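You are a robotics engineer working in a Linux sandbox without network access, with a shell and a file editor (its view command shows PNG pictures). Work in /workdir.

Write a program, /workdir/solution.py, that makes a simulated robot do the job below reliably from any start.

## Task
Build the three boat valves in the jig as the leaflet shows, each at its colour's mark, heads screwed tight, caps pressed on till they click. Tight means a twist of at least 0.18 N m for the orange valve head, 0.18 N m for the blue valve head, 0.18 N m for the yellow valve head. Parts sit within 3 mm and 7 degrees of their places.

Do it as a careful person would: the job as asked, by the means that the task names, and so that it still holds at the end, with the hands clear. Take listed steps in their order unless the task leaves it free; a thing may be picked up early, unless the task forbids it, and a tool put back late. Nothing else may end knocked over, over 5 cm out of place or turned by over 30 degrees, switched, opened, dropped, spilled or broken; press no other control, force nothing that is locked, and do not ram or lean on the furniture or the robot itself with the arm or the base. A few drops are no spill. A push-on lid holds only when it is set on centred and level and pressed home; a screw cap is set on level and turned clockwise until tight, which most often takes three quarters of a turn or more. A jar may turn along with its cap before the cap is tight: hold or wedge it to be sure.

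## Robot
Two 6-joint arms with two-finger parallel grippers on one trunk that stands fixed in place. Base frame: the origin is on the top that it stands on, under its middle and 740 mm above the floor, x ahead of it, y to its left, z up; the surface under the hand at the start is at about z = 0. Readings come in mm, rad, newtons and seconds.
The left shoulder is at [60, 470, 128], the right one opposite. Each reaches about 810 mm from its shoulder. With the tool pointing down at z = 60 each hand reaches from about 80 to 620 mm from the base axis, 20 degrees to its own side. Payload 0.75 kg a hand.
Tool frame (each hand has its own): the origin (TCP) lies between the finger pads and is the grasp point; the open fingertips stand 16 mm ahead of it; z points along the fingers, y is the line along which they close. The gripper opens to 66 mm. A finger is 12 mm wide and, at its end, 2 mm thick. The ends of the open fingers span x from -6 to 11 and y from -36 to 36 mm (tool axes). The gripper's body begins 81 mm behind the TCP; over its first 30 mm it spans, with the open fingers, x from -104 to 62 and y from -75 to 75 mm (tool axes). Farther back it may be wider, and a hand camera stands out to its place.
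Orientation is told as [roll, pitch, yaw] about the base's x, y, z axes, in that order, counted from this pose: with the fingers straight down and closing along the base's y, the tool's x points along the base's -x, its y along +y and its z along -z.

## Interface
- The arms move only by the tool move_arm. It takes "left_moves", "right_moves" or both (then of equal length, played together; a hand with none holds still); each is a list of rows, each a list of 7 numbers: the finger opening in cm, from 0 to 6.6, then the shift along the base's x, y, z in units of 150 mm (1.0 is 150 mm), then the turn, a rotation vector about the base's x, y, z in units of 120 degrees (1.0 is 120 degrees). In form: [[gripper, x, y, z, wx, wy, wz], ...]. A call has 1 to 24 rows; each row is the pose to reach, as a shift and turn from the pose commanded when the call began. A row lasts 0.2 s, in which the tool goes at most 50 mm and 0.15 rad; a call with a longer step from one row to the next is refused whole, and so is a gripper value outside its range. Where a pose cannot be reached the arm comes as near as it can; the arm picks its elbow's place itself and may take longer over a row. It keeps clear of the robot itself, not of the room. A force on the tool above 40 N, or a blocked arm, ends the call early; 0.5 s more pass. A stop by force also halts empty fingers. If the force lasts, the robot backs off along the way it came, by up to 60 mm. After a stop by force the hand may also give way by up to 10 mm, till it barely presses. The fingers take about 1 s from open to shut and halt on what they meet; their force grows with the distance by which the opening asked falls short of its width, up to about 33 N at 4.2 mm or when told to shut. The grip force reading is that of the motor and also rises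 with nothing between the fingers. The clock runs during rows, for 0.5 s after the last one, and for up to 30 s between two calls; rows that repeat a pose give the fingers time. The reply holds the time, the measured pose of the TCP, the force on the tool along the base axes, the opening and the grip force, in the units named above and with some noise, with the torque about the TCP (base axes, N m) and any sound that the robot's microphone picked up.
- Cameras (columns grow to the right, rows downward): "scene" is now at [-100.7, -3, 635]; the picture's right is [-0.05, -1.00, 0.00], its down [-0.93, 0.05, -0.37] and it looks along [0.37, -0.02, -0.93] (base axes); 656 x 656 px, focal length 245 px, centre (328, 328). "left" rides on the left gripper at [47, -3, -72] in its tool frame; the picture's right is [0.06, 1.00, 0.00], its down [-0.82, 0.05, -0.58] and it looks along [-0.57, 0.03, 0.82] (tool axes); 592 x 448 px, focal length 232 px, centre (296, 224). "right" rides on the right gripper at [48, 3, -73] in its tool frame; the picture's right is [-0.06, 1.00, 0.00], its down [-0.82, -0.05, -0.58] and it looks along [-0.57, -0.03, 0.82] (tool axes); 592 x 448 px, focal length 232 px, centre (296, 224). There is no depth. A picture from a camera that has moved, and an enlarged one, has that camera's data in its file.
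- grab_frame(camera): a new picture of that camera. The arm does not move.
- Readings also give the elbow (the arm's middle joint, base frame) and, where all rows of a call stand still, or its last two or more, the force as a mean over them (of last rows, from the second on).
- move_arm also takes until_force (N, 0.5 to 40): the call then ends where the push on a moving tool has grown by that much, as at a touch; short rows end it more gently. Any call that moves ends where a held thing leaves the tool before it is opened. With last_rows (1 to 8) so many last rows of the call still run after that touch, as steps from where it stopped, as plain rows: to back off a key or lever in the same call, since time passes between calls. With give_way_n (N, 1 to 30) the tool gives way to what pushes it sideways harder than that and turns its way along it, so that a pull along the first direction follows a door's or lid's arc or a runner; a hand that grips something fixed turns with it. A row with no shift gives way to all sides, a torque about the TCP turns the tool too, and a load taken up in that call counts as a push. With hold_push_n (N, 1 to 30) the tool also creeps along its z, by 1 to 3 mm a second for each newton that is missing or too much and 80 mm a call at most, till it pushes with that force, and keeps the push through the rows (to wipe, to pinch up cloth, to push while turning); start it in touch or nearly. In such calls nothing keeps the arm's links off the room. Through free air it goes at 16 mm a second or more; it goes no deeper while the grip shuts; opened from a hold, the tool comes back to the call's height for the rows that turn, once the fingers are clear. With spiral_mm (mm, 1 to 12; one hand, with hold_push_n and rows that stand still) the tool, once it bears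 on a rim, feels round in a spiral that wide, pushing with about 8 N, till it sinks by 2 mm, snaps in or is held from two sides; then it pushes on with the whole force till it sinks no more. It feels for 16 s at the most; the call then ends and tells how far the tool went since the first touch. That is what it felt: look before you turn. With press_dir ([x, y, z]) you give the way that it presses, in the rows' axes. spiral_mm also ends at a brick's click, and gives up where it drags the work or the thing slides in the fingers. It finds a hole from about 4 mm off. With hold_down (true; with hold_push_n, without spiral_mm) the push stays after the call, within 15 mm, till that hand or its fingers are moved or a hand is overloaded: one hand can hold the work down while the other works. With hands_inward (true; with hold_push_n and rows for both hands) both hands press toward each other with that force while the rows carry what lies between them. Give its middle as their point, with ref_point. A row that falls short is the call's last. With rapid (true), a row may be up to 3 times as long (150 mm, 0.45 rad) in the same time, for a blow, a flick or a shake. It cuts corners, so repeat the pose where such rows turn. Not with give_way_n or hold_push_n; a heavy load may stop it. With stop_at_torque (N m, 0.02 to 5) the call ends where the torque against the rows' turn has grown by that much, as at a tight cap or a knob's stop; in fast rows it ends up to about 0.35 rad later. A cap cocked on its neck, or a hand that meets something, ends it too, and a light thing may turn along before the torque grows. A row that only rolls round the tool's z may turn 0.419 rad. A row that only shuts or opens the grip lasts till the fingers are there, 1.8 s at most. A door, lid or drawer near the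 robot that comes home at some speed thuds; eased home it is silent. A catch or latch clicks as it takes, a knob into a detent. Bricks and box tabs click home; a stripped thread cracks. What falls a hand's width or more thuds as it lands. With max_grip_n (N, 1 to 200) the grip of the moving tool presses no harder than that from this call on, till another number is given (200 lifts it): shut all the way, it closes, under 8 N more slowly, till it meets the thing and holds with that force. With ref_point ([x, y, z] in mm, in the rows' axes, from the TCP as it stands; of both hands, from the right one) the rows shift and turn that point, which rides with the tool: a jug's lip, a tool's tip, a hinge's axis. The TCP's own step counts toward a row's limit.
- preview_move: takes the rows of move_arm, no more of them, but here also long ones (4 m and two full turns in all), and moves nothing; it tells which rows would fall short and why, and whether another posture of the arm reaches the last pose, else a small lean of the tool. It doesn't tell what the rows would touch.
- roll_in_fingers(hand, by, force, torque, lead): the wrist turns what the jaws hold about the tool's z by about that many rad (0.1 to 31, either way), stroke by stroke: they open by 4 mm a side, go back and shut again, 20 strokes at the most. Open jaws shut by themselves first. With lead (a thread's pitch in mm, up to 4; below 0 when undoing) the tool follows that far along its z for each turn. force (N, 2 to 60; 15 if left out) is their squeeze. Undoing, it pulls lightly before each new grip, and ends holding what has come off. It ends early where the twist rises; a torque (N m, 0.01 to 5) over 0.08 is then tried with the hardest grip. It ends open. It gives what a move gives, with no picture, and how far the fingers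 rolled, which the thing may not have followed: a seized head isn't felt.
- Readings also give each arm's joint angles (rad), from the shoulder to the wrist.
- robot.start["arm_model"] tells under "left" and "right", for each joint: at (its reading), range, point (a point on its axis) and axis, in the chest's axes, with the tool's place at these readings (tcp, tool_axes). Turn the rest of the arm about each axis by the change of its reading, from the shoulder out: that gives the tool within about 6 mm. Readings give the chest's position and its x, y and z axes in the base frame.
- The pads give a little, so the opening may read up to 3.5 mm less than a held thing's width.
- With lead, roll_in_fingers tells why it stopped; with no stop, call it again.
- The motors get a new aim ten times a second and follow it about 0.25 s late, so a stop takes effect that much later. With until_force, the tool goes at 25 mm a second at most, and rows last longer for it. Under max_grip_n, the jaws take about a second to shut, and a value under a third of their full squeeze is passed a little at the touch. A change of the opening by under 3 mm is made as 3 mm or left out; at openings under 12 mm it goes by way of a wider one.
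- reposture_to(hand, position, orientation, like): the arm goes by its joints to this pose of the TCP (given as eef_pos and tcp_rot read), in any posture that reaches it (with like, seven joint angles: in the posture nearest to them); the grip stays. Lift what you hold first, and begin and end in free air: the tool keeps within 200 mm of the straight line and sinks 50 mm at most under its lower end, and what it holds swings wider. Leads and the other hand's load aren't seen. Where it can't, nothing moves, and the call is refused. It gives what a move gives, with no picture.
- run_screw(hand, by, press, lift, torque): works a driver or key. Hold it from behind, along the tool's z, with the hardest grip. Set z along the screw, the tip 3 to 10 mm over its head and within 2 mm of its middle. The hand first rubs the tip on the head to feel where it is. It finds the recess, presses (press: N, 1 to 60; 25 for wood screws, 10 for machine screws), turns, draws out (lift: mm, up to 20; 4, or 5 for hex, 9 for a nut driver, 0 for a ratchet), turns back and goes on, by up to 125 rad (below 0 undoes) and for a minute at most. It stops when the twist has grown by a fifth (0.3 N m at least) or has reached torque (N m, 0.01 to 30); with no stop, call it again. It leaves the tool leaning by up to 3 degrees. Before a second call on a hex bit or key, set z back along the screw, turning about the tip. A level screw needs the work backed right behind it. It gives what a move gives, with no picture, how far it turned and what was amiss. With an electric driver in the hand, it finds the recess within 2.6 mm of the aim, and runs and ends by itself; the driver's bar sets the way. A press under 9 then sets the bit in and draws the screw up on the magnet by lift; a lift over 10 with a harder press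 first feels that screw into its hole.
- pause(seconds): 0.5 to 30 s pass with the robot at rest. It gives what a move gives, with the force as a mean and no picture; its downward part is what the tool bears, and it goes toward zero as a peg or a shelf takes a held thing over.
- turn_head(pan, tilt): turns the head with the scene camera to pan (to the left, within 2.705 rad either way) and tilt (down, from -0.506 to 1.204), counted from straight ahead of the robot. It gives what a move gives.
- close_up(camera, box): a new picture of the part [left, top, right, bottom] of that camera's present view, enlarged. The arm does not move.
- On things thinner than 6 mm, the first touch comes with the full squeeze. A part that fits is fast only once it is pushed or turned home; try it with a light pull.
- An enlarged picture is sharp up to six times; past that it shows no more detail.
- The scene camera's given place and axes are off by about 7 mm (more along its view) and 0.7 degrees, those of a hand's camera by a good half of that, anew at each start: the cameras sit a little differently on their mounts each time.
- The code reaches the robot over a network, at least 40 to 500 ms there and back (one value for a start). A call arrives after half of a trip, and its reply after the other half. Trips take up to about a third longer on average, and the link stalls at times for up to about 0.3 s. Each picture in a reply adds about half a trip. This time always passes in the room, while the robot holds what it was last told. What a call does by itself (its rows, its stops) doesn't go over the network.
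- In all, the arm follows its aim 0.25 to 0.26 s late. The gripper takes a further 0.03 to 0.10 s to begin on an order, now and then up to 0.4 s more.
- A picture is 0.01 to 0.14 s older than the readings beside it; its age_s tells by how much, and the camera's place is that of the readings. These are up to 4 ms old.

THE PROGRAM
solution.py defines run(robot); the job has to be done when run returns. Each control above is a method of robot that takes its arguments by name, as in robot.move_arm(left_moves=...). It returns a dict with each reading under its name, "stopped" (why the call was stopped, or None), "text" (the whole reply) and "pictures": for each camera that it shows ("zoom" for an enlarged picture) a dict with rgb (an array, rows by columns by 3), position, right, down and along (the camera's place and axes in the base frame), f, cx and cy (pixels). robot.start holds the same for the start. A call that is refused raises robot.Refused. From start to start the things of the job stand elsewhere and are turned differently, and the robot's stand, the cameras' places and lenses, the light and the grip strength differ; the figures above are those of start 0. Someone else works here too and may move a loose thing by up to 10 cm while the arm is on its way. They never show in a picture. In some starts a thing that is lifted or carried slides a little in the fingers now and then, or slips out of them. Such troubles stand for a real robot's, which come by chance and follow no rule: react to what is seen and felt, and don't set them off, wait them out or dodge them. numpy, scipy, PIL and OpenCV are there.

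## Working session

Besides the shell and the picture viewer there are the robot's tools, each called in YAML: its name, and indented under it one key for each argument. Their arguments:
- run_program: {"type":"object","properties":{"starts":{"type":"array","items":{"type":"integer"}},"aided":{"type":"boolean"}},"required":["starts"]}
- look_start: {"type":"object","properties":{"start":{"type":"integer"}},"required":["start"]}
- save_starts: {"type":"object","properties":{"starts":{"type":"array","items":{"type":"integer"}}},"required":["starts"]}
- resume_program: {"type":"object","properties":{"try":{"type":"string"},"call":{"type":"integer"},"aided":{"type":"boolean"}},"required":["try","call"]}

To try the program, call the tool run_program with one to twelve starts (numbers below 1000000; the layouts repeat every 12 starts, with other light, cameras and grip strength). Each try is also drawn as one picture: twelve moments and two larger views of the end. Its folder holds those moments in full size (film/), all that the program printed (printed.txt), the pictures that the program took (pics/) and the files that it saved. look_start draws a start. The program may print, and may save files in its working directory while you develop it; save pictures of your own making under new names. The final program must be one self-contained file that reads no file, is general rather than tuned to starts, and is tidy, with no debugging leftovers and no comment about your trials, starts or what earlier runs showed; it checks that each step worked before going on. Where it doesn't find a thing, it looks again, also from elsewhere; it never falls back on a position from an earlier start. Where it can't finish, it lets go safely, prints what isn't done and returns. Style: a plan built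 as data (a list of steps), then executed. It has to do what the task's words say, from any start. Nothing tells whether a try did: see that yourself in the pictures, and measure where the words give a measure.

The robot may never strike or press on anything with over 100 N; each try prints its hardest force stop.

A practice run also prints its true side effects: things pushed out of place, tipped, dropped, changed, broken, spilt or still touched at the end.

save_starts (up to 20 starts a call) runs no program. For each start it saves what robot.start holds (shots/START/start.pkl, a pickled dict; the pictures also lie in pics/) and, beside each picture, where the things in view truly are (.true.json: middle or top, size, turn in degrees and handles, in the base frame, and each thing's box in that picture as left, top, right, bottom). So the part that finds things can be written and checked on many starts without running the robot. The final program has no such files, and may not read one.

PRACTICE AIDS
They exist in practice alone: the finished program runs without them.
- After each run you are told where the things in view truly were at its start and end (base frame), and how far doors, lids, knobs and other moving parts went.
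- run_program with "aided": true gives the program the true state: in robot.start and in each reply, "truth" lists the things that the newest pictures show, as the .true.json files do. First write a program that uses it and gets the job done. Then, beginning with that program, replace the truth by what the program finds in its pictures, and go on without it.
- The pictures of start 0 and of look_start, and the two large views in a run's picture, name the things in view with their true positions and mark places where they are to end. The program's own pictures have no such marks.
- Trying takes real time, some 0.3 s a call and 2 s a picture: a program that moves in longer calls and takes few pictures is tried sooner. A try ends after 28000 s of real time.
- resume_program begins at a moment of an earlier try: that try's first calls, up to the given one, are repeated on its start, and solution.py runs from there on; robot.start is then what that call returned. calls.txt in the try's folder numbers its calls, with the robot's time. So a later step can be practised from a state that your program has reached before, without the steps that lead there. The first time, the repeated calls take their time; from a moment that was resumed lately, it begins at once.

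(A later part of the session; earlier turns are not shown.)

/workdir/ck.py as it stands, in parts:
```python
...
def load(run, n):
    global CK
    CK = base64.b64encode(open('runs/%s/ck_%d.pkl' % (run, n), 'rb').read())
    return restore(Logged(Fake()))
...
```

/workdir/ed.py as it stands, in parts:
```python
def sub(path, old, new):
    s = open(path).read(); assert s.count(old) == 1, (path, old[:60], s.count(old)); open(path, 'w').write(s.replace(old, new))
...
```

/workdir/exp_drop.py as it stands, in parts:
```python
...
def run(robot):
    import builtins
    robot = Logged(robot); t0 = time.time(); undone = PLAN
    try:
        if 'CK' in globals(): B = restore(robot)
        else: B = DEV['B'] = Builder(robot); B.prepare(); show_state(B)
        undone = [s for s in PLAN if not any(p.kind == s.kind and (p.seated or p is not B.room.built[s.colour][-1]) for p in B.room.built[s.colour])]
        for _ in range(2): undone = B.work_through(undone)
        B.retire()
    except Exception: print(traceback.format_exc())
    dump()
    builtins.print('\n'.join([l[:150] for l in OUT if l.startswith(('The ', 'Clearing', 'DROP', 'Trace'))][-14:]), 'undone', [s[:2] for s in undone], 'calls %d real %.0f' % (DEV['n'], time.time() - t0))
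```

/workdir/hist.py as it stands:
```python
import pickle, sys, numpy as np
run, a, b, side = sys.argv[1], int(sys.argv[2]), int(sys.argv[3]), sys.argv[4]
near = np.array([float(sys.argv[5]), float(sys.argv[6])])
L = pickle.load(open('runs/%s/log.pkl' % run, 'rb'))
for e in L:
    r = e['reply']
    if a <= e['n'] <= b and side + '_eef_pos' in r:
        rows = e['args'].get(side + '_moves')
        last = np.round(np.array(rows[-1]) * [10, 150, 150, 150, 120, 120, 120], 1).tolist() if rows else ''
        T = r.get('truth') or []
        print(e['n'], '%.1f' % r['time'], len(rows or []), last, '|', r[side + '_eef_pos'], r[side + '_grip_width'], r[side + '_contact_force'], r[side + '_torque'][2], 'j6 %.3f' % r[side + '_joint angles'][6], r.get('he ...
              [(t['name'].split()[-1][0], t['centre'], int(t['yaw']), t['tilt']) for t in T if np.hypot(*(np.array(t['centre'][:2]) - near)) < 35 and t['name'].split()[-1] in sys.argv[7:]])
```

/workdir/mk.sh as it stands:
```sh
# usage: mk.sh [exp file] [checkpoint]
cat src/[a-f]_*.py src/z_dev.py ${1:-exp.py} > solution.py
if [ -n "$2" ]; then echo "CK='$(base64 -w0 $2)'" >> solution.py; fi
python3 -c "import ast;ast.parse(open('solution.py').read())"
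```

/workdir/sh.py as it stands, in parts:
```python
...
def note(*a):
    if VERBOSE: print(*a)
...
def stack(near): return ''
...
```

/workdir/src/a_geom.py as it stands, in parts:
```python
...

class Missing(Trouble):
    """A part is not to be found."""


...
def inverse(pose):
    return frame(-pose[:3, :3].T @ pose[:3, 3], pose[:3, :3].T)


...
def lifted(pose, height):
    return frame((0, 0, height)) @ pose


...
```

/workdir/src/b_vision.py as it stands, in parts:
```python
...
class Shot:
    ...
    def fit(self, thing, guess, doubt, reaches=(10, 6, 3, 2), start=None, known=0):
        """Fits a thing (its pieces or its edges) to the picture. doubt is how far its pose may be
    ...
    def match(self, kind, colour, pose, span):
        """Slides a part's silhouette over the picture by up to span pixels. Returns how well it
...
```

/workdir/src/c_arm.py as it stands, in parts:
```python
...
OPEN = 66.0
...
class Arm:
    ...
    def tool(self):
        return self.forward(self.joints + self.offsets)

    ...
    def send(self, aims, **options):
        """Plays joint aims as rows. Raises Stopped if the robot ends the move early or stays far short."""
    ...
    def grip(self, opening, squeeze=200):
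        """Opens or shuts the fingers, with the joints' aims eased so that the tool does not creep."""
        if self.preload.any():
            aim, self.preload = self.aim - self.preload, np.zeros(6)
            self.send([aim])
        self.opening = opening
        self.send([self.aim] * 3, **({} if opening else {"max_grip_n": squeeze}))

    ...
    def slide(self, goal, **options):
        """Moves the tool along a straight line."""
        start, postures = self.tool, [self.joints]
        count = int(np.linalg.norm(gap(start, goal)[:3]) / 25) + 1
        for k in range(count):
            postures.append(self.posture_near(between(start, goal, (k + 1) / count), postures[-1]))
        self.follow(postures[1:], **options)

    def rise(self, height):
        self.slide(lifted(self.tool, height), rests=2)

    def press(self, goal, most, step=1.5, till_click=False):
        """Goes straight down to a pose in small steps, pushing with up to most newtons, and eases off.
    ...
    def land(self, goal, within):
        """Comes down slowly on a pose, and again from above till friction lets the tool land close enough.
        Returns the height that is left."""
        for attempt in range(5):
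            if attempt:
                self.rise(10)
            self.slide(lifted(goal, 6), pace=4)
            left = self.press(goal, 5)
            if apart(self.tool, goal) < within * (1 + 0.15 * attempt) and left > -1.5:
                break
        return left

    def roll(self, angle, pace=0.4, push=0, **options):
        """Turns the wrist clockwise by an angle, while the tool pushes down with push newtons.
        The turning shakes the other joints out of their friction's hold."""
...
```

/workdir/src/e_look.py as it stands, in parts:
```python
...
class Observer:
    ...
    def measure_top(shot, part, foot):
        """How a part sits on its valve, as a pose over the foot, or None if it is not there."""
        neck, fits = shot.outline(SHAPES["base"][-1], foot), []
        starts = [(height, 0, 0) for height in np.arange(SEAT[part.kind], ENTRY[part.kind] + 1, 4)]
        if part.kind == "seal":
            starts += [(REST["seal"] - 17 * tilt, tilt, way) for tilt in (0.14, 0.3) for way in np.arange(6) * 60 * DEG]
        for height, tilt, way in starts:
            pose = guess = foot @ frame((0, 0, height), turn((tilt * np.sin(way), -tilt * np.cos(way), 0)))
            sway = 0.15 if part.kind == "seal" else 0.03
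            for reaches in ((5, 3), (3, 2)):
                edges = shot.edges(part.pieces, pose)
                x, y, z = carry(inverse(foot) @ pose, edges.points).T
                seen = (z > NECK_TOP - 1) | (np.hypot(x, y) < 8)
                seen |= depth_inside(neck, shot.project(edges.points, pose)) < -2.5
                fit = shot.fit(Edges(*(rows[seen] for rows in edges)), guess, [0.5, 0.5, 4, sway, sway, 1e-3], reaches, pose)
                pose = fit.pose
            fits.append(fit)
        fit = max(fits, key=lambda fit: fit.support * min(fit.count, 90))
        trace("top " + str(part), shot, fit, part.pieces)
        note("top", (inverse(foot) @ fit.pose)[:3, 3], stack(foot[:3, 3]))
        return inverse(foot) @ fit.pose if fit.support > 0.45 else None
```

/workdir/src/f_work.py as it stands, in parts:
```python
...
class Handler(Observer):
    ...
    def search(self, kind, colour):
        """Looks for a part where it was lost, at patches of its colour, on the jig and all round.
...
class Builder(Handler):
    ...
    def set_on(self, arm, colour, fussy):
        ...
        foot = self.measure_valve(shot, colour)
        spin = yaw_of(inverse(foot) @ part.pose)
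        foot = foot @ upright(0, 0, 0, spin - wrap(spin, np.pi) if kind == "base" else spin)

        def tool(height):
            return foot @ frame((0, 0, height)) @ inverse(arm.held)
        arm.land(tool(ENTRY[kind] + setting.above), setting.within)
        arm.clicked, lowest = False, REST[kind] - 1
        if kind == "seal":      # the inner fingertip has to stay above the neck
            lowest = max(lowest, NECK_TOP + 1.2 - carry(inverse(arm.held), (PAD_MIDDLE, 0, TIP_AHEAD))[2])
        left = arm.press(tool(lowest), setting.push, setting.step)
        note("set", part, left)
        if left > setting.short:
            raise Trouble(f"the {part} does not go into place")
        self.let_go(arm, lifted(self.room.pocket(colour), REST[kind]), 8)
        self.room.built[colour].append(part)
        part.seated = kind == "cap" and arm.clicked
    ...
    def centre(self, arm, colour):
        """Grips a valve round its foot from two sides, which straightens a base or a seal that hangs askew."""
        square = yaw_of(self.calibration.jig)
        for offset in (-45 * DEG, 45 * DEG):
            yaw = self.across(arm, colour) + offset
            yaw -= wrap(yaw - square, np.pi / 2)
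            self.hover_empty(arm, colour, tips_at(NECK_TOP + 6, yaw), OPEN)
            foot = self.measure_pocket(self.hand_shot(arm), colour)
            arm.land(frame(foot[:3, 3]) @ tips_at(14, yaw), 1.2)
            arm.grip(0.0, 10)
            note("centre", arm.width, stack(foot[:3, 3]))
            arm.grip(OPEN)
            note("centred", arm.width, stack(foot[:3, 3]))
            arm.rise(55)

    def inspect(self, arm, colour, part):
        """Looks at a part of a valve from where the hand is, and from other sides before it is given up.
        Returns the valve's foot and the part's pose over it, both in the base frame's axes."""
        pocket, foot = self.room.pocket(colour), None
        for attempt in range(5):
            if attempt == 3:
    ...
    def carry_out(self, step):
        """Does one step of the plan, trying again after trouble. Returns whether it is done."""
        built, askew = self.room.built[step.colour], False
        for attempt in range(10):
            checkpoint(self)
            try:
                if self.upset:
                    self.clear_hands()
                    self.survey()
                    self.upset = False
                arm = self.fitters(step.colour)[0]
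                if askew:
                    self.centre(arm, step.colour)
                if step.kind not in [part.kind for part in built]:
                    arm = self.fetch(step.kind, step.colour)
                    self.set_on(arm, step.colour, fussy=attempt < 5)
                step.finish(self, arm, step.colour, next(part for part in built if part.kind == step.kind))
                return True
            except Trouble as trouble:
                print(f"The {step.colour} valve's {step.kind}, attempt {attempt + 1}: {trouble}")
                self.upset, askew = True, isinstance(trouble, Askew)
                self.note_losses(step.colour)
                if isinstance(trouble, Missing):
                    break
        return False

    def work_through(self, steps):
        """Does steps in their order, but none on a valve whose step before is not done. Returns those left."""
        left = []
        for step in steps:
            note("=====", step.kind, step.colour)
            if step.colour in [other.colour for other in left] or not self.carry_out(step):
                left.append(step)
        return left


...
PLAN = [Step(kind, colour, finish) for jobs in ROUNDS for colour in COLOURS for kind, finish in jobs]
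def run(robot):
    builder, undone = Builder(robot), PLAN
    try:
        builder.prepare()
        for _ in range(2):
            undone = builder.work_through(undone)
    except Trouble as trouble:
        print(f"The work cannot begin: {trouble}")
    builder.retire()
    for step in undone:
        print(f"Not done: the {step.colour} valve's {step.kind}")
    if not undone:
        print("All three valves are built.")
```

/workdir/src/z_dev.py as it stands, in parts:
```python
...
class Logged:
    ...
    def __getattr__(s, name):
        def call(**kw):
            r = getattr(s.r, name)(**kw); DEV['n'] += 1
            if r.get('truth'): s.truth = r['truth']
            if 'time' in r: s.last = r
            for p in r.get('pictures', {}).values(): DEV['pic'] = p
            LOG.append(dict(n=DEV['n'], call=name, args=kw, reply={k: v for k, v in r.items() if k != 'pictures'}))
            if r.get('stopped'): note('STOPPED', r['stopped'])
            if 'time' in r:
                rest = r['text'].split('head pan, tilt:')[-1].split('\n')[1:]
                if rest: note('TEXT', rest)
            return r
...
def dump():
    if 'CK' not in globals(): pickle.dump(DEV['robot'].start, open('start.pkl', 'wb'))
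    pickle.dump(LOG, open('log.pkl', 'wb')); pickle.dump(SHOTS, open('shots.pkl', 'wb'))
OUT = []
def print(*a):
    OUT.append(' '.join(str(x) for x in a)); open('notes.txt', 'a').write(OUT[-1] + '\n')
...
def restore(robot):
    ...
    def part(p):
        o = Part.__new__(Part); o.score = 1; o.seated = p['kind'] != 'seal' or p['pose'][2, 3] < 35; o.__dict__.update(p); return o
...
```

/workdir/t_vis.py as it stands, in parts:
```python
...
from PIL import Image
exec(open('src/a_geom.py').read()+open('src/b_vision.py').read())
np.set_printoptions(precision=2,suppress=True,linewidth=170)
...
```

```bash
cd /workdir && python3 hist.py 038_start120 873 886 right 270 -180 seal | cut -c1-220; python3 hist.py 038_start120 903 909 right 270 -180 seal | cut -c1-220; echo; cat runs/03[3-8]_*/notes.txt | grep "top white poppet" | awk '{s=$7; t="?"; for(i=1;i<=NF;i++) if($i=="tilt") t=$(i+1); print s, t}' | sort | uniq -c | sort -k2 | head -40
```

```text
874 1110.7 4 [23.0, -0.7, -2.4, -28.6, -1.2, -1.9, 0.0] | [286.5, -162.2, 78.1] 23.2 [0.8, 0.9, 1.1] -0.05 j6 -0.548  [('s', [270.0, -174.0, 42.0], -133, 78)]
876 1113.2 9 [23.0, -0.4, 1.4, -27.1, -0.2, -0.2, -0.5] | [289.9, -159.4, 63.4] 22.8 [-0.3, -5.9, 20.2] 0.22 j6 -0.539  [('s', [269.0, -173.0, 42.0], -113, 78)]
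877 1114.3 3 [23.0, 2.7, 3.3, 19.7, 1.3, -0.7, 0.4] | [287.6, -159.2, 65.0] 23.2 [-0.7, -0.6, -0.5] -0.01 j6 -0.522  [('s', [268.0, -172.0, 43.0], -109, 78)]
878 1115.9 5 [23.0, -5.7, -4.6, -26.9, -2.1, 1.7, -0.5] | [288.5, -158.5, 62.3] 23.2 [-0.5, -7.8, 26.2] 0.2 j6 -0.543  [('s', [268.0, -173.0, 43.0], -99, 77)]
879 1117.1 3 [23.0, 3.8, 5.3, 25.3, 2.0, -1.1, 0.3] | [286.4, -159.2, 64.8] 23.2 [-1.5, -3.9, -0.2] 0.03 j6 -0.525  [('s', [268.0, -173.0, 42.0], -127, 77)]
880 1118.7 5 [23.0, -5.6, -7.2, -31.7, -3.0, 1.5, -0.2] | [289.7, -158.3, 61.7] 22.8 [2.0, -0.7, 38.6] 0.25 j6 -0.557  [('s', [270.0, -174.0, 41.0], -118, 80)]
881 1120.1 4 [23.0, 4.8, 7.9, 30.4, 3.0, -1.5, 0.3] | [287.2, -158.7, 63.8] 23.2 [1.3, 1.4, 5.5] 0.08 j6 -0.527  [('s', [268.0, -173.0, 42.0], -120, 77)]
882 1121.7 5 [23.0, -7.2, -9.9, -34.2, -4.1, 1.8, -0.4] | [288.3, -158.4, 62.1] 23.2 [-0.6, -6.4, 38.6] 0.09 j6 -0.539  [('s', [267.0, -173.0, 42.0], -99, 77)]
883 1123.0 4 [23.0, 4.9, 8.8, 30.6, 3.1, -1.5, 0.3] | [285.3, -158.6, 65.0] 23.2 [-1.6, -4.5, 5.9] -0.06 j6 -0.517  [('s', [268.0, -173.0, 42.0], -128, 77)]
884 1124.6 5 [23.0, -4.8, -10.6, -35.0, -3.8, 1.7, 0.3] | [288.7, -158.5, 63.1] 23.2 [0.5, 0.2, 2.6] 0.14 j6 -0.548  [('s', [268.0, -173.0, 42.0], -128, 77)]
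885 1125.9 3 [31.2, 0.0, 0.0, 0.0, 0.0, 0.0, 0.0] | [288.4, -158.9, 63.6] 31.2 [-0.7, -2.2, 0.7] 0.03 j6 -0.538  [('s', [264.0, -172.0, 43.0], -126, 74)]
886 1127.3 4 [31.2, 1.9, 2.5, 50.9, 1.6, -0.7, 0.3] | [290.4, -153.5, 105.0] 31.2 [-0.7, 0.0, -2.2] 0.04 j6 -0.579  [('s', [265.0, -173.0, 42.0], -136, 75)]
903 1155.0 3 [23.0, -2.1, -5.0, -6.6, 2.8, -2.7, -0.1] | [240.2, -162.8, 89.7] 23.2 [2.6, 5.5, -1.3] -0.03 j6 2.866  [('s', [265.0, -173.0, 42.0], -136, 75)]
905 1157.9 11 [23.0, 0.9, 0.1, -48.4, -2.5, 1.4, 0.5] | [240.8, -161.5, 50.8] 23.2 [0.2, 0.1, 2.4] 0.0 j6 2.869  [('s', [263.0, -172.0, 42.0], -166, 87)]
906 1158.7 1 [23.0, 1.8, 3.9, 8.6, 1.5, -0.5, -0.0] | [241.3, -161.5, 50.4] 23.2 [1.9, 2.9, -1.4] 0.01 j6 2.864  [('s', [263.0, -172.0, 42.0], -165, 87)]
907 1160.7 3 [0.0, 0.0, 0.0, 0.0, 0.0, 0.0, 0.0] | [241.3, -161.2, 50.8] 4.2 [-0.6, 1.7, 0.4] -0.01 j6 2.864  [('s', [264.0, -173.0, 44.0], -161, 82)]
909 1162.2 4 [0.0, 1.8, 1.7, 57.0, 1.4, -0.6, 0.4] | [242.5, -159.0, 103.7] 4.2 [0.6, 0.8, -2.0] 0.01 j6 2.840  [('s', [264.0, -176.0, 96.0], -170, 79)]

      2 0.00 0
      1 0.52 55
      1 0.79 0
      2 0.82 0
      8 0.86 0
      3 0.87 0
      5 0.90 0
      6 0.91 0
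      4 0.92 0
     22 0.95 0
     11 0.96 0
     79 1.00 0
```

```bash
cd /workdir && cat src/d_room.py; sed -n 325,365p src/f_work.py
```

```text
# ------------------------------------------------------------------ calibration

class Calibration:
    """What is known of the joints' offsets, the cameras' mounts and the jig's place.
    Every fit of a thing in a picture adds to it."""

    def __init__(self, arms):
        arm_doubt = [0.03, 0.02, 0.02, 0.05, 0.05, 0.05, 5, 5, 7, 0.006, 0.006, 0.006]
        self.doubt = np.r_[arm_doubt * 2, 6, 6, 10, 0.012, 0.012, 0.012, 500, 500, 0.4, 1]
        self.root, self.state = np.diag(1 / self.doubt), np.zeros(34)
        self.scene_error, self.jig_place = self.state[24:30], self.state[30:]
        for arm, first in zip(arms, (0, 12)):
            arm.offsets, arm.mount_error = self.state[first:first + 6], self.state[first + 6:first + 12]

    @property
    def jig(self):
        return upright(*self.jig_place)

    def learn(self, miss, fit, rows=slice(0, 6), noise=(0.3, 0.002)):
        """Adjusts the state so that miss(), the error of a fitted pose in its own axes, gets small.
        Returns whether the fit was plausible; if not, nothing changes."""
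        spread = np.linalg.inv(fit.weight + 1e-4 * np.eye(6)) + np.diag(np.repeat(noise, 3) ** 2)
        whiten, known = np.linalg.inv(np.linalg.cholesky(spread[rows, rows])), self.state.copy()

        def misses(state):
            self.state[:] = state
            return np.r_[whiten @ miss()[rows], self.root @ (state - known)]
        result = least_squares(misses, known, x_scale=self.doubt, method="lm", max_nfev=300)
        plausible = result.cost < 25
        self.state[:] = result.x if plausible else known
        if plausible:
            self.root = np.linalg.qr(result.jac, mode="r")
        return plausible


# ------------------------------------------------------------------ what stands in the room

class Part:
    """A part, and how well it matched its picture. On a valve, seated tells that it was seen in its final place."""

    def __init__(self, kind, colour, pose, score):
        self.kind, self.colour, self.pose, self.score, self.seated = kind, colour, pose, score, False

    def __str__(self):
        return f"{self.colour} {self.kind}"

    @property
    def likely(self):
        return self.score > (0.6 if self.kind == "seal" else 0.7)

    @property
    def pieces(self):
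        return part_pieces(self.kind, self.colour)

    @property
    def points(self):
        return carry(self.pose, part_points(self.kind))

    @property
    def standing(self):
        return tilt_of(self.pose) < 5 * DEG and abs(self.pose[2, 3]) < 4

    @property
    def posts(self):
        """Upright cylinders (x, y, radius, top) that hold the part."""
        clouds = [carry(self.pose, np.vstack(piece.loops)) for piece in SHAPES[self.kind]]
        return [(*cloud.mean(0)[:2], np.hypot(*(cloud - cloud.mean(0))[:, :2].T).max(), cloud[:, 2].max())
                for cloud in clouds]


def valve_pieces(parts):
    """The pieces of a valve as far as it is built. A part that has play, or is not yet seated,
    only hides what may lie behind it."""
    pieces = parts[0].pieces
    for part in parts[1:]:
        seat = SEAT[part.kind]
        if part.kind == "poppet":
            pieces.append((Piece(circles((7, NECK_TOP), (7, seat + HEIGHT["poppet"]))), None))
        elif part.seated:
            pieces += part_pieces(part.kind, part.colour, seat)
        else:
            radius = RADIUS[part.kind] + 2
            pieces.append((Piece(circles((radius, seat), (radius, ENTRY[part.kind] + HEIGHT[part.kind]))), None))
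    return sorted(pieces, key=lambda pair: pair[0].loops[-1][0, 2])


def hand_points(opening):
    """Points all over the hand, in the tool frame."""
    back = np.array([0, 5, 10, 16, 24, 34, 48, 70])[:, None]
    finger = np.vstack([tip + thick * TIP_THICK + back * (way[0], thick * EDGE_FRONT[1], -1)
                        for tip, way in ((TIP_FRONT, EDGE_FRONT), (TIP_BACK, EDGE_BACK)) for thick in (0, 1)])
    finger = np.vstack([finger, (finger[8:16] + finger[24:]) / 2]) + (0, opening / 2, 0)
    body = np.mgrid[-104:62:8j, -75:75:7j, -171:-81:3j].reshape(3, -1).T
    camera = np.mgrid[25:70:3j, -22:22:3j, -56:-55].reshape(3, -1).T
    return np.vstack([finger, finger * (1, -1, 1), body, camera])


class Room:
    """The things that a hand has to keep clear of."""

    LEAFLET_HALF, LEAFLET_DEPTH, LEAFLET_HEIGHT, LEAFLET_LEAN, RAIL_HEIGHT = 210, 195, 265, 0.45, 135
    TRUNK_LEAN = np.array([-0.2, 0.0, 1.0])
    ARM_FOOT = ((0, 114, 10), (0, 76, 88), (0, 48, 165), (-110, 62, 72), (-180, 62, 72))    # x, radius, top

    def __init__(self, arms, calibration):
        self.calibration = calibration
        self.posts = [(0, 0, 50, 30)] + [(*(arm.shoulder + (x, 0)), radius, top)
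                                         for arm in arms for x, radius, top in self.ARM_FOOT]
        self.loose, self.built, self.pocket_of = [], {colour: [] for colour in COLOURS}, {}
        self.leaflet, self.rail, self.misses, self.patches = None, np.inf, [], []

    def pocket(self, colour):
        """The pose of a base that sits in this colour's pocket."""
        return self.calibration.jig @ upright(0, self.pocket_of[colour], JIG_FLOOR, np.pi / 2)

    @property
    def parts(self):
        return sum(self.built.values(), self.loose)

    def add(self, parts):
        """Takes in parts that were seen, the surest first, unless their spot is taken.
        What a hand has looked for there in vain is less sure."""
        for part in sorted(parts, key=lambda part: -part.score):
            part.score -= 0.35 * sum(apart(part.pose, miss) < 20 for miss in self.misses)
            if all(apart(part.pose, other.pose) > 25 for other in self.loose):
                self.loose.append(part)

    def put(self, part):
        """Takes in a part that is surely there, in place of what was doubtful at its spot."""
        self.loose = [other for other in self.loose if apart(other.pose, part.pose) > (20 if other.likely else 40)]
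        self.loose.append(part)
        if part.standing:
            self.misses = [miss for miss in self.misses if apart(miss, part.pose) > 25]

    def take(self, part):
        self.loose.remove(part)
        self.patches = [(colour, place) for colour, place in self.patches if apart(frame(place), part.pose) > 40]

    def clearance(self, points, without=()):
        """The least distance from these points to anything but the table and some parts."""
        posts = np.array(self.posts + [post for part in self.parts if part not in without for post in part.posts])
        height = points[:, 2]
        beside = np.linalg.norm(points[:, None, :2] - posts[:, :2], axis=2) - posts[:, 2]
        gaps = [np.maximum(beside, height[:, None] - posts[:, 3]).min(1),
                np.maximum(self.rail - points[:, 0], height - self.RAIL_HEIGHT) - 10,
                np.linalg.norm(points - height[:, None] * self.TRUNK_LEAN, axis=1) - 40]
        if self.pocket_of:
            local = carry(inverse(self.calibration.jig), points)
            gaps.append(np.c_[np.abs(local[:, :2]) - JIG_HALF, height - JIG_TOP].max(1))
        if self.leaflet is not None:
            behind, aside, _ = carry(inverse(self.leaflet), points).T
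            gaps.append(np.max([self.LEAFLET_LEAN * height - behind, behind - self.LEAFLET_DEPTH,
                                np.abs(aside) - self.LEAFLET_HALF, height - self.LEAFLET_HEIGHT], axis=0) - 10)
        return float(np.min(gaps))

    def off_jig(self, place):
        """How far a place, or each of several, lies outside the jig."""
        return (np.abs(carry(inverse(self.calibration.jig), place)[..., :2]) - JIG_HALF).max(-1)

    def has_room(self, kind, pose):
        """Whether a part at about this pose would be clear of all that is surely there."""
        return self.clearance(carry(pose, part_points(kind)), [part for part in self.loose if not part.likely]) > -8

    def bears(self, part):
        """Whether a part could rest where it seems to be: neither sunk in nor afloat."""
        points = part.points
        height = (points[:, 2] - JIG_FLOOR * (self.off_jig(points) < -4)).min()
        return height > -4 and min(height, self.clearance(points)) < 5

    def on_free_table(self, place):
        """Whether a loose part could stand at a place."""
        point = np.array([[*place, 1.0]])
        fixed = [np.linalg.norm(place - post[:2]) > post[2] - 15 for post in np.array(self.posts)]
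        behind_leaflet = False
        if self.leaflet is not None:
            behind, aside, _ = carry(inverse(self.leaflet), point)[0]
            behind_leaflet = behind > 0 and abs(aside) < self.LEAFLET_HALF + 0.2 * behind
        on_top = -150 < place[0] < self.rail and abs(place[1]) < 660
        return all(fixed) and on_top and self.off_jig(point[0]) > 0 and not behind_leaflet
        amiss = [part for part in likely() if not part.standing]
        self.lost = amiss[0] if amiss else None
        return amiss or likely() or [max(known(), key=lambda part: part.score)]

    def fetch(self, kind, valve):
        """Picks up a part for a valve, and returns the arm. A part that cannot be taken straight from above
        by an arm that reaches the valve is first stood on the table where it can."""
        fitters = self.fitters(valve)
        others = [arm for arm in self.arms if arm not in fitters]
        for _ in range(6):
            parts = sorted(self.candidates(kind, valve), key=lambda part: fitters[0].distance_to(part.pose))
            ways = [(part, arm, DEG) for part in parts for arm in fitters if part.standing]
            direct = len(ways)
            ways += [(part, arm, tilt_of(part.pose) - 28 * DEG) for part in parts for arm in fitters + others]
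            ways += [(part, arm, np.pi) for arms in (fitters, others) for part in parts for arm in arms]
            for index, (part, arm, most_lean) in enumerate(ways):
                grip = self.choose(arm, grips_on(part, most_lean), opening_for(kind), [part])
                if grip is not None:
                    break
            else:
                raise Trouble(f"the {parts[0]} cannot be reached")
            note("fetch", part, arm.side, index < direct, "slant %.0f" % (180 - tilt_of(grip) / DEG))
            self.pick(arm, part, grip)
            if index < direct:
                return arm
            self.put_down(arm, arm if arm in fitters else fitters[0])
        raise Trouble(f"the {kind} for the {valve} valve cannot be brought within reach")


# ------------------------------------------------------------------ building

# How far above its entry a part is lined up and how exactly, the steps in which it goes down, the push that
# sets it on, and how far short it may stop. A head catches on its thread at a touch, and would lift the base.
Setting = namedtuple("Setting", "above within step push short")
SETTINGS = {
    "base": Setting(2.0, 1.2, 2.0, 7, 2.2),
    "poppet": Setting(2.0, 1.1, 2.5, 6, 3.5),
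    "seal": Setting(4.0, 0.8, 1.2, 5, 3.5),
    "head": Setting(6.0, 0.8, 1.2, 6, 10.0),
    "cap": Setting(2.0, 1.2, 2.5, 7, 3.5),
}
```

```bash
cd /workdir && for d in runs/033_* runs/035_* runs/036_* runs/037_* runs/038_*; do [ -f $d/notes.txt ] && grep -v "TEXT \[.stops" $d/notes.txt | grep -B2 "has slid" | grep -v "^--" | sed -e "s/  */ /g" | awk -v d=$d '/held change/{hc=$0} /#[0-9]+ held/{h=$0} /has slid/{print substr(d,6), h; print "     ", hc}' | cut -c1-200; done; echo; cat runs/033_*/notes.txt runs/037_*/notes.txt runs/038_*/notes.txt | grep "left the tool" | grep "^The" | awk '{print $4}' | sort | uniq -c; cat runs/033_*/notes.txt runs/037_*/notes.txt runs/038_*/notes.txt | grep "] fetch" | awk '{print $4}' | sort | uniq -c; echo; grep -c "] press$" runs/03[378]_*/notes.txt | grep -v ":0"
```

```text
033_start5 [845] #142 held blue head sup 0.55 n 152 [264.16 0.18 61.18] yaw -30.8 tilt 0.6 TRUE [269.0, -1.0, 74.0] yaw -97.0 tilt 3 err [-4.79 1.06 1.18]
      [845] held change [-0.28 -0.24 1.46 -0.02 0.31 -0. ] 47.7
033_start5 [1300] #206 held yellow cap sup 0.80 n 69 [266.42 -92.15 86.26] yaw 14.7 tilt 0.2 TRUE [271.0, -94.0, 93.0] yaw -74.0 tilt 0 err [-4.56 1.84 1.26]
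      [1300] held change [ 0.27 0.04 1.73 -0.01 0.32 -0. ] 34.1
037_start105 [1037] #175 held orange cap sup 0.54 n 68 [267.47 47.58 79.98] yaw 59.9 tilt 0.3 TRUE [269.0, 47.0, 84.0] yaw 132.0 tilt 0 err [-1.52 0.54 3.98]
      [1037] held change [ 1.44 0.04 0.67 -0.02 -0.16 -0. ] 33.8
037_start110 [625] #115 held black seal sup 0.62 n 98 [272.8 -96.33 62.22] yaw -29.7 tilt 0.6 TRUE [271.0, -96.0, 63.0] yaw 117.0 tilt 0 err [ 1.76 -0.31 3.22]
      [625] held change [ 0.86 -0.8 1.73 0.41 -0.06 -0. ] 5.3
038_start120 [744] #120 held black seal sup 0.64 n 95 [ 267.02 -199.68 63.35] yaw -30.4 tilt 0.4 TRUE [268.0, -196.0, 65.0] yaw -120.0 tilt 1 err [-0.96 -3.66 2.35]
      [744] held change [ 0.3 -0.49 1.45 0.23 0.01 -0. ] 5.3
038_start120 [780] #124 held black seal sup 0.80 n 94 [ 269.77 -201.46 64.08] yaw 14.8 tilt 0.2 TRUE [271.0, -197.0, 67.0] yaw -122.0 tilt 0 err [-1.23 -4.44 1.08]
      [780] held change [ 0.42 -0.27 1.63 0.3 0.18 -0. ] 5.3
038_start122 [108] #29 held blue base sup 0.73 n 206 [264.44 -0.03 38.15] yaw 89.1 tilt 1.0 TRUE [272.0, -2.0, 55.0] yaw -91.0 tilt 1 err [-7.72 1.72 0.14]
      [108] held change [ 0.09 -0.02 2.99 -0.01 -0.25 0.52] 33.8
038_start122 [1107] #200 held blue cap sup 0.86 n 69 [264.21 -0.32 84.49] yaw 150.2 tilt 0.4 TRUE [272.0, -2.0, 92.0] yaw -176.0 tilt 1 err [-7.8 1.63 0.49]
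      [1107] held change [ 0.33 0.04 -1.16 0.01 -0.1 0. ] 33.7
038_start123 [410] #79 held black seal sup 0.67 n 90 [273.06 46.85 61.93] yaw -14.4 tilt 0.5 TRUE [270.0, 47.0, 64.0] yaw -41.0 tilt 0 err [ 3.09 -0.13 1.93]
      [410] held change [ 0.34 -0.48 1.47 0.34 -0.04 -0. ] 5.3

      4 base,
      1 poppet,
      7 seal,
    137 base
    124 cap
    116 head
    134 poppet
    147 seal

runs/033_start0/notes.txt:1
runs/033_start3/notes.txt:1
runs/033_start5/notes.txt:2
runs/033_start7/notes.txt:2
runs/033_start9/notes.txt:1
runs/037_start102/notes.txt:3
runs/037_start104/notes.txt:1
runs/037_start105/notes.txt:1
runs/037_start106/notes.txt:1
runs/037_start107/notes.txt:1
runs/037_start108/notes.txt:2
runs/037_start109/notes.txt:3
runs/037_start110/notes.txt:2
runs/037_start111/notes.txt:1
runs/038_start112/notes.txt:4
runs/038_start113/notes.txt:5
runs/038_start115/notes.txt:1
runs/038_start118/notes.txt:1
runs/038_start120/notes.txt:7
runs/038_start122/notes.txt:2
runs/038_start123/notes.txt:1
```

```bash
cd /workdir && cat > t_drops.py <<'E'
import pickle, glob, sys, numpy as np, re
for d in sorted(glob.glob('runs/033_*')+glob.glob('runs/037_*')+glob.glob('runs/038_*')):
    L=pickle.load(open(d+'/log.pkl','rb')); N=open(d+'/notes.txt').read().split('\n')
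    for i,e in enumerate(L):
        r=e['reply']
        if r.get('stopped') and 'left the tool' in r['stopped']:
            side='left' if 'left_moves' in e['args'] else 'right'
            last=[l for l in N if re.match(r'\[(\d+)\] (tips|fetch)',l) and int(re.match(r'\[(\d+)\]',l).group(1))<=e['n']][-2:]
            g=int(re.match(r'\[(\d+)\]',last[-1]).group(1))
            t0=[x['reply']['time'] for x in L if x['n']==g-1][0]
            rows=np.array(e['args'][side+'_moves']); k=int(re.search(r'row (\d+)',r['stopped']).group(1))
            print(d[5:],e['n'],side,last[0].split(']')[1][:24],last[1].split(']',1)[1],'calls since grip',e['n']-g,'t %.1f'%(r['time']-t0),'row',k,'/',len(rows),'z',r[side+'_eef_pos'][2], 'grip', L[i-1]['reply'].get(side+'_grip_force'))
E
python3 t_drops.py
```

```text
033_start10 612 left  fetch black seal left F  tips [  0.31 -20.31   2.47] calls since grip 5 t 11.5 row 13 / 13 z 58.0 grip 14.1
037_start103 153 right  fetch yellow base right  tips [ 2.7  -2.54 25.71] calls since grip 1 t 3.0 row 4 / 4 z 88.5 grip None
037_start106 195 right  fetch yellow base right  tips [-1.65 -0.1  23.94] calls since grip 3 t 4.1 row 4 / 7 z 85.8 grip None
037_start108 605 left  fetch black seal left F  tips [ -5.28 -19.6    3.72] calls since grip 4 t 8.8 row 20 / 20 z 95.4 grip None
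037_start108 662 right  fetch black seal right   tips [ 17.18 -10.43   3.21] calls since grip 9 t 10.8 row 3 / 3 z 71.2 grip 17.0
037_start110 151 right  fetch yellow base right  tips [ 0.48 -1.03 23.66] calls since grip 3 t 4.3 row 6 / 6 z 82.9 grip None
038_start119 686 left  fetch black seal left F  tips [19.58  7.5   5.29] calls since grip 4 t 8.9 row 8 / 20 z 238.6 grip None
038_start120 718 right  fetch black seal right   tips [14.22 14.38 -0.09] calls since grip 1 t 1.5 row 4 / 4 z 64.5 grip None
038_start120 812 right  fetch black seal right   tips [ 10.02 -17.23   2.62] calls since grip 3 t 4.1 row 10 / 10 z 110.2 grip None
038_start121 338 left  fetch black seal left T  tips [-10.61 -17.98   2.7 ] calls since grip 3 t 5.1 row 12 / 16 z 134.0 grip None
038_start121 554 right  fetch black seal right   tips [ 10.18 -17.32   2.9 ] calls since grip 3 t 4.4 row 9 / 11 z 132.3 grip None
038_start122 86 right  fetch blue base right T  tips [-1.22  1.32 20.79] calls since grip 1 t 1.5 row 4 / 4 z 81.9 grip None
038_start123 283 right  fetch white poppet righ  tips [-0.44 -0.82 19.31] calls since grip 7 t 16.7 row 7 / 7 z 45.6 grip 13.4
```

```bash
cd /workdir && mkdir -p old/src_038 && cp src/*.py old/src_038/ && cat > e1.py <<'E'
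from ed import *
F='src/f_work.py'
sub('src/a_geom.py', '''class Missing(Trouble):
    """A part is not to be found."""
''', '''class Missing(Trouble):
    """A part that a step needs is not there."""
''')
sub('src/c_arm.py', '''        """Comes down slowly on a pose, and again from above till friction lets the tool land close enough.
        Returns the height that is left."""
        for attempt in range(5):
            if attempt:
                self.rise(10)
            self.slide(lifted(goal, 6), pace=4)
            left = self.press(goal, 5)
''', '''        """Comes down slowly on a pose, and again from above till friction lets the tool land close enough.
        Eases off where something is in the way. Returns the height that is left."""
        for attempt in range(5):
            if attempt:
                self.rise(10)
            lag = self.aim - self.joints - self.preload
            self.slide(lifted(goal, 6), pace=4)
            if self.bearing > 12:
                self.preload = np.zeros(6)
                self.send([self.joints + lag] * 2)
                return self.tool[2, 3] - goal[2, 3]
            left = self.press(goal, 5)
''')
sub('src/e_look.py', '''        return inverse(foot) @ fit.pose if fit.support > 0.45 else None''',
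 '''        return inverse(foot) @ fit.pose if fit.support > (0.7 if part.kind == "poppet" else 0.45) else None''')
sub(F, '''        if kind == "seal":      # the inner fingertip has to stay above the neck''',
       '''        if kind in ("poppet", "seal"):      # the fingertips have to stay above the neck''')
sub(F, '''            note("centre", arm.width, stack(foot[:3, 3]))
            arm.grip(OPEN)
            note("centred", arm.width, stack(foot[:3, 3]))
            arm.rise(55)
''', '''            note("centre", arm.width, stack(foot[:3, 3]))
            empty = arm.width < 20
            arm.grip(OPEN)
            note("centred", arm.width, stack(foot[:3, 3]))
            arm.rise(55)
            if empty:
                self.lost = self.room.built[colour][0]
                self.room.built[colour].clear()
                raise Missing(f"the {colour} valve's pocket is empty")
''')
sub(F, '''                if step.kind not in [part.kind for part in built]:
''', '''                if not self.room.has(step.colour, step.kind):
''')
sub(F, '''        """Does steps in their order, but none on a valve whose step before is not done. Returns those left."""''',
       '''        """Does steps in their order, but none on a valve whose step before is not done.
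        Returns the steps that are left, or have come undone."""''')
sub(F, '''                left.append(step)
        return left
''', '''                left.append(step)
        return [step for step in PLAN if step in left or not self.room.has(step.colour, step.kind)]
''')
sub('src/d_room.py', '''    def add(self, parts):
''', '''    def has(self, colour, kind):
        """Whether a valve has its part of a kind."""
        return any(part.kind == kind for part in self.built[colour])

    def add(self, parts):
''')
sub(F, "for _ in range(2):\n            undone", "for _ in range(3):\n            undone")
E
python3 e1.py && sed -i 's/for _ in range(2): undone/for _ in range(3): undone/' exp_full.py && cat exp_step.py exp_drop.py && ls runs/038_start113/ck_* | head -12; ls runs/038_start120/ck_*; sed -n 1,5p runs/038_start120/calls.txt
```

```text
def run(robot):
    import builtins
    robot = Logged(robot); t0 = time.time()
    try:
        B = restore(robot)
        undone = [s for s in PLAN if not any(p.kind == s.kind and (p.seated or p is not B.room.built[s.colour][-1]) for p in B.room.built[s.colour])]
        print(B.work_through(undone[:1]))
    except Exception: print(traceback.format_exc())
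    dump()
    builtins.print('\n'.join([l[:210] for l in OUT if not any(w in l for w in ('preview', 'travel', 'survey', 'patches', ' jig ', 'press ', 'base off'))][-40:]))
_rows = Arm.rows
_travel = Handler.travel
def travel_dropping(self, arm, posture, **o):
    DEV['carrying'] = arm.part is not None and DEV.get('drop')
    try: return _travel(self, arm, posture, **o)
    finally: DEV['carrying'] = False
Handler.travel = travel_dropping
_send = Arm.send
def send_dropping(self, aims, **o):
    if not DEV.get('carrying') or len(aims) < 4: return _send(self, aims, **o)
    rng, B = DEV['rng'], DEV['B']; DEV['carrying'] = DEV['drop'] = False
    off = np.array([B.room.off_jig((self.forward(a + self.offsets) @ self.held)[:3, 3]) for a in aims])
    near = np.flatnonzero(off < 30)
    k = int(rng.choice(near)) if len(near) and rng.random() < 0.75 else int(rng.integers(len(aims)))
    k = max(k - 1, 0); first = max(k - 10, 0)
    if first: _send(self, aims[:first])
    batch = aims[first:k + 1] + [aims[min(k + 1, len(aims) - 1)]] * 3
    rows = self.rows(batch)
    for r in rows[self.side + '_moves'][k - first:]: r[0] = min(HOLDS[self.part.kind].width + 14, OPEN) / 10
    self.take(self.robot.move_arm(**rows)); self.aim, self.preload = self.joints, np.zeros(6)
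    self.opening = min(HOLDS[self.part.kind].width + 14, OPEN); _send(self, [self.aim] * 3)
    at = (self.tool @ self.held)[:3, 3]; self.robot.grab_frame(camera='scene')
    c = [t for t in DEV['robot'].truth or [] if t['name'].endswith(self.part.kind) and t['name'].startswith(self.part.colour)]
    c.sort(key=lambda t: np.hypot(*(np.array(t['centre'][:2]) - at[:2])))
    print('DROP', DEV['n'], self.part, at.round(), 'off %.0f' % B.room.off_jig(at), [(t['centre'], t['tilt']) for t in c[:1]])
    raise Stopped('dropped on purpose')
Arm.send = send_dropping
_carry_out = Builder.carry_out
def carry_out_dropping(self, step):
    if 'rng' not in DEV: DEV['rng'] = np.random.default_rng(int(abs(self.calibration.state).sum() * 1000))
    DEV['drop'] = DEV['rng'].random() < {'base': 0.2, 'poppet': 0.3, 'seal': 0.6, 'head': 0.3, 'cap': 0.3}[step.kind]
    return _carry_out(self, step)
Builder.carry_out = carry_out_dropping
def run(robot):
    import builtins
    robot = Logged(robot); t0 = time.time(); undone = PLAN
    try:
        if 'CK' in globals(): B = restore(robot)
        else: B = DEV['B'] = Builder(robot); B.prepare(); show_state(B)
        undone = [s for s in PLAN if not any(p.kind == s.kind and (p.seated or p is not B.room.built[s.colour][-1]) for p in B.room.built[s.colour])]
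        for _ in range(2): undone = B.work_through(undone)
        B.retire()
    except Exception: print(traceback.format_exc())
    dump()
    builtins.print('\n'.join([l[:150] for l in OUT if l.startswith(('The ', 'Clearing', 'DROP', 'Trace'))][-14:]), 'undone', [s[:2] for s in undone], 'calls %d real %.0f' % (DEV['n'], time.time() - t0))
runs/038_start113/ck_1041.pkl
runs/038_start113/ck_1127.pkl
runs/038_start113/ck_1222.pkl
runs/038_start113/ck_1225.pkl
runs/038_start113/ck_1240.pkl
runs/038_start113/ck_1370.pkl
runs/038_start113/ck_1374.pkl
runs/038_start113/ck_142.pkl
runs/038_start113/ck_1533.pkl
runs/038_start113/ck_1616.pkl
runs/038_start113/ck_1673.pkl
runs/038_start113/ck_1677.pkl
runs/038_start120/ck_1009.pkl
runs/038_start120/ck_1012.pkl
runs/038_start120/ck_1110.pkl
runs/038_start120/ck_1113.pkl
runs/038_start120/ck_1246.pkl
runs/038_start120/ck_1251.pkl
runs/038_start120/ck_1400.pkl
runs/038_start120/ck_1486.pkl
runs/038_start120/ck_1584.pkl
runs/038_start120/ck_1633.pkl
runs/038_start120/ck_1636.pkl
runs/038_start120/ck_1639.pkl
runs/038_start120/ck_184.pkl
runs/038_start120/ck_190.pkl
runs/038_start120/ck_260.pkl
runs/038_start120/ck_310.pkl
runs/038_start120/ck_381.pkl
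runs/038_start120/ck_43.pkl
runs/038_start120/ck_466.pkl
runs/038_start120/ck_560.pkl
runs/038_start120/ck_667.pkl
runs/038_start120/ck_718.pkl
runs/038_start120/ck_744.pkl
runs/038_start120/ck_780.pkl
runs/038_start120/ck_80.pkl
runs/038_start120/ck_812.pkl
runs/038_start120/ck_856.pkl
runs/038_start120/ck_884.pkl
1 3.0 s move_arm
2 5.6 s move_arm
3 6.7 s turn_head
4 6.8 s grab_frame
5 6.9 s close_up
```

```bash
cd /workdir && sed -i "s/if rest: note('TEXT', rest)/rest = [l for l in rest if not l.startswith('stops so far')]\n                if rest: note('TEXT', rest)/" src/z_dev.py && cat > exp_some.py <<'E'
def run(robot):
    import builtins
    robot = Logged(robot); t0 = time.time()
    try:
        B = restore(robot)
        steps = [s for s in dict.fromkeys(PLAN) if s.colour == 'yellow' and s.kind in KINDS]
        for _ in range(3):
            steps = [s for s in dict.fromkeys(B.work_through(steps)) if s.colour == 'yellow' and s.kind in KINDS + ('base',)]
        print('left', steps)
    except Exception: print(traceback.format_exc())
    dump()
    builtins.print('\n'.join([l[:210] for l in OUT if not any(w in l for w in ('preview', 'travel', 'survey', 'patches', ' jig ', 'press ', 'base off', 'flipped', 'held change', 'yellow base sup'))][-45:]))
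KINDS = ('poppet',)
E
sh mk.sh exp_some.py runs/038_start120/ck_1246.pkl; ls runs/038_start113/ | grep ck_ | sort -t_ -k2 -n | head -9
```

```text
ck_43.pkl
ck_81.pkl
ck_142.pkl
ck_178.pkl
ck_214.pkl
ck_248.pkl
ck_348.pkl
ck_422.pkl
ck_501.pkl
```

resume_program:
  try: "038_start120"
  call: 1246
  aided: true

```text
start 120: the program ran to its end; ended at 1787 s after 117 calls; force stops 1, the hardest at 46 N; side effects: none; picture: runs/039_start120/film.png
truly, at the start (base frame, mm): orange valve base middle [385.0, 188.0, 17.0], turned -25.0 degrees; white poppet middle [172.0, 328.0, 13.0], turned 159.0 degrees; black seal middle [459.0, 332.0, 4.0], turned -30.0 degrees; blue valve base middle [271.0, 82.0, 17.0], turned -100.0 degrees; white poppet middle [537.0, 220.0, 13.0], turned -67.0 degrees; black seal middle [183.0, -89.0, 4.0], turned 14.0 degrees; yellow valve base middle [321.0, 298.0, 17.0], turned -136.0 degrees; white poppet middle [357.0, -106.0, 13.0], turned 150.0 degrees; black seal middle [446.0, 32.0, 4.0], turned 75.0 degrees; orange valve head middle [374.0, -223.0, 14.0], turned 15.0 degrees; orange dust cap middle [185.0, -406.0, 8.0], turned -57.0 degrees; blue valve head middle [95.0, -220.0, 14.0], turned -54.0 degrees; blue dust cap middle [365.0, -407.0, 8.0], turned 79.0 degrees; yellow valve head middle [416.0, -337.0, 14.0], turned 126.0 degrees; yellow dust cap middle [286.0, -435.0, 8.0], turned -5.0 degrees; leaflet middle [626.0, -37.0, 133.0], turned -87.0 degrees
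truly, at the end (base frame, mm): orange valve base middle [271.0, -5.0, 30.0], turned -92.0 degrees; black seal middle [269.0, -195.0, 35.0], turned 37.0 degrees; blue valve base middle [271.0, -100.0, 30.0], turned -92.0 degrees; white poppet middle [268.0, -195.0, 46.0], turned 1.0 degrees; black seal middle [271.0, -6.0, 35.0], turned 70.0 degrees; yellow valve base middle [269.0, -195.0, 30.0], turned 90.0 degrees; white poppet middle [271.0, -4.0, 46.0], turned 164.0 degrees; black seal middle [270.0, -100.0, 35.0], turned 104.0 degrees; orange valve head middle [271.0, -5.0, 53.0], turned 40.0 degrees; orange dust cap middle [185.0, -406.0, 8.0], turned -57.0 degrees; blue valve head middle [271.0, -100.0, 53.0], turned -76.0 degrees; blue dust cap middle [365.0, -407.0, 8.0], turned 79.0 degrees; yellow valve head middle [416.0, -337.0, 14.0], turned 126.0 degrees; yellow dust cap middle [286.0, -435.0, 8.0], turned -5.0 degrees; leaflet middle [626.0, -37.0, 133.0], turned -87.0 degrees
287] top [-0.21  0.34 28.9 ] [('seal', [270.0, -195.0, 35.0], 36.0, 0), ('poppet', [269.0, -189.0, 49.0], 51.0, 59), ('base', [270.0, -195.0, 30.0], 90.0, 0)]
[1290] #225 top white poppet sup 0.48 n 21 [ 269.24 -199.65   33.69] yaw 90.0 tilt 1.1 TRUE [269.0, -189.0, 49.0] yaw 51.0 tilt 59 err [  0.33 -10.87  -2.32]
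[1290] top [-0.44 -0.01 19.57] [('seal', [270.0, -195.0, 35.0], 36.0, 0), ('poppet', [269.0, -189.0, 49.0], 51.0, 59), ('base', [270.0, -195.0, 30.0], 90.0, 0)]
The yellow valve's poppet, attempt 1: the white poppet is not where it was set
[1303] lying 87 [(51, [268.0, -192.0, 47.0], 43, np.float64(0.79), np.float64(0.63), True)]
[1303] #226 lying white poppet sup 1.00 n 0 [ 270.68 -200.22   37.85] yaw 116.0 tilt 42.6 TRUE [269.0, -189.0, 49.0] yaw 51.0 tilt 59 err [-1.2  -2.9  -1.58]
[1304] fetch white poppet right False slant 40
[1307] #227 lying white poppet sup 0.71 n 38 [ 270.38 -202.22   37.96] yaw 116.2 tilt 42.6 TRUE [269.0, -189.0, 49.0] yaw 51.0 tilt 59 err [-1.56 -4.92 -1.48]
[1309] #228 lying white poppet sup 0.61 n 51 [ 270.2  -202.59   38.19] yaw 115.7 tilt 44.0 TRUE [269.0, -189.0, 49.0] yaw 51.0 tilt 59 err [-1.7  -5.04 -1.46]
[1315] gripped 10.6 13.0
[1316] #229 held white poppet sup 0.59 n 46 [ 269.66 -203.32   39.43] yaw 115.6 tilt 44.0 TRUE [268.0, -189.0, 50.0] yaw 53.0 tilt 58 err [-1.19 -5.74 -1.23]
[1316] tips [ 3.41  0.03 17.77]
[1319] spot [ 375. -180.] 0.0
[1332] fetch white poppet right True slant 0
[1334] #230 0.93 white poppet sup 0.90 n 39 [ 374.46 -180.72    0.15] yaw 44.9 tilt 0.7 TRUE [375.0, -177.0, 13.0] yaw 2.0 tilt 0 err [-0.64 -3.83  0.15]
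[1336] #231 0.95 white poppet sup 0.90 n 51 [ 374.94 -180.7    -0.02] yaw 44.9 tilt 0.9 TRUE [375.0, -177.0, 13.0] yaw 2.0 tilt 0 err [-0.21 -3.85 -0.02]
[1341] gripped 10.6 13.5
[1342] #232 held white poppet sup 0.71 n 34 [ 374.51 -180.45    0.25] yaw 44.9 tilt 0.2 TRUE [375.0, -176.0, 13.0] yaw 2.0 tilt 0 err [-0.46 -4.48  0.25]
[1342] tips [-1.45  0.4  17.51]
[1347] #233 held white poppet sup 0.83 n 35 [ 266.62 -199.95   67.51] yaw 44.0 tilt 0.2 TRUE [267.0, -197.0, 81.0] yaw 1.0 tilt 0 err [-0.39 -3.   -0.49]
[1359] set white poppet -0.16584234285576827
[1363] #238 top white poppet sup 0.95 n 22 [ 268.14 -198.98   32.46] yaw 89.7 tilt 0.8 TRUE [268.0, -195.0, 46.0] yaw 1.0 tilt 0 err [-0.02 -3.88 -0.54]
[1363] top [ 0.39  0.49 18.54] [('seal', [269.0, -195.0, 35.0], 37.0, 0), ('poppet', [268.0, -195.0, 46.0], 1.0, 0), ('base', [269.0, -195.0, 30.0], 90.0, 0)]
left []
```

```bash
cd /workdir && sh mk.sh exp_some.py runs/038_start113/ck_348.pkl
```

```text
(no output)
```

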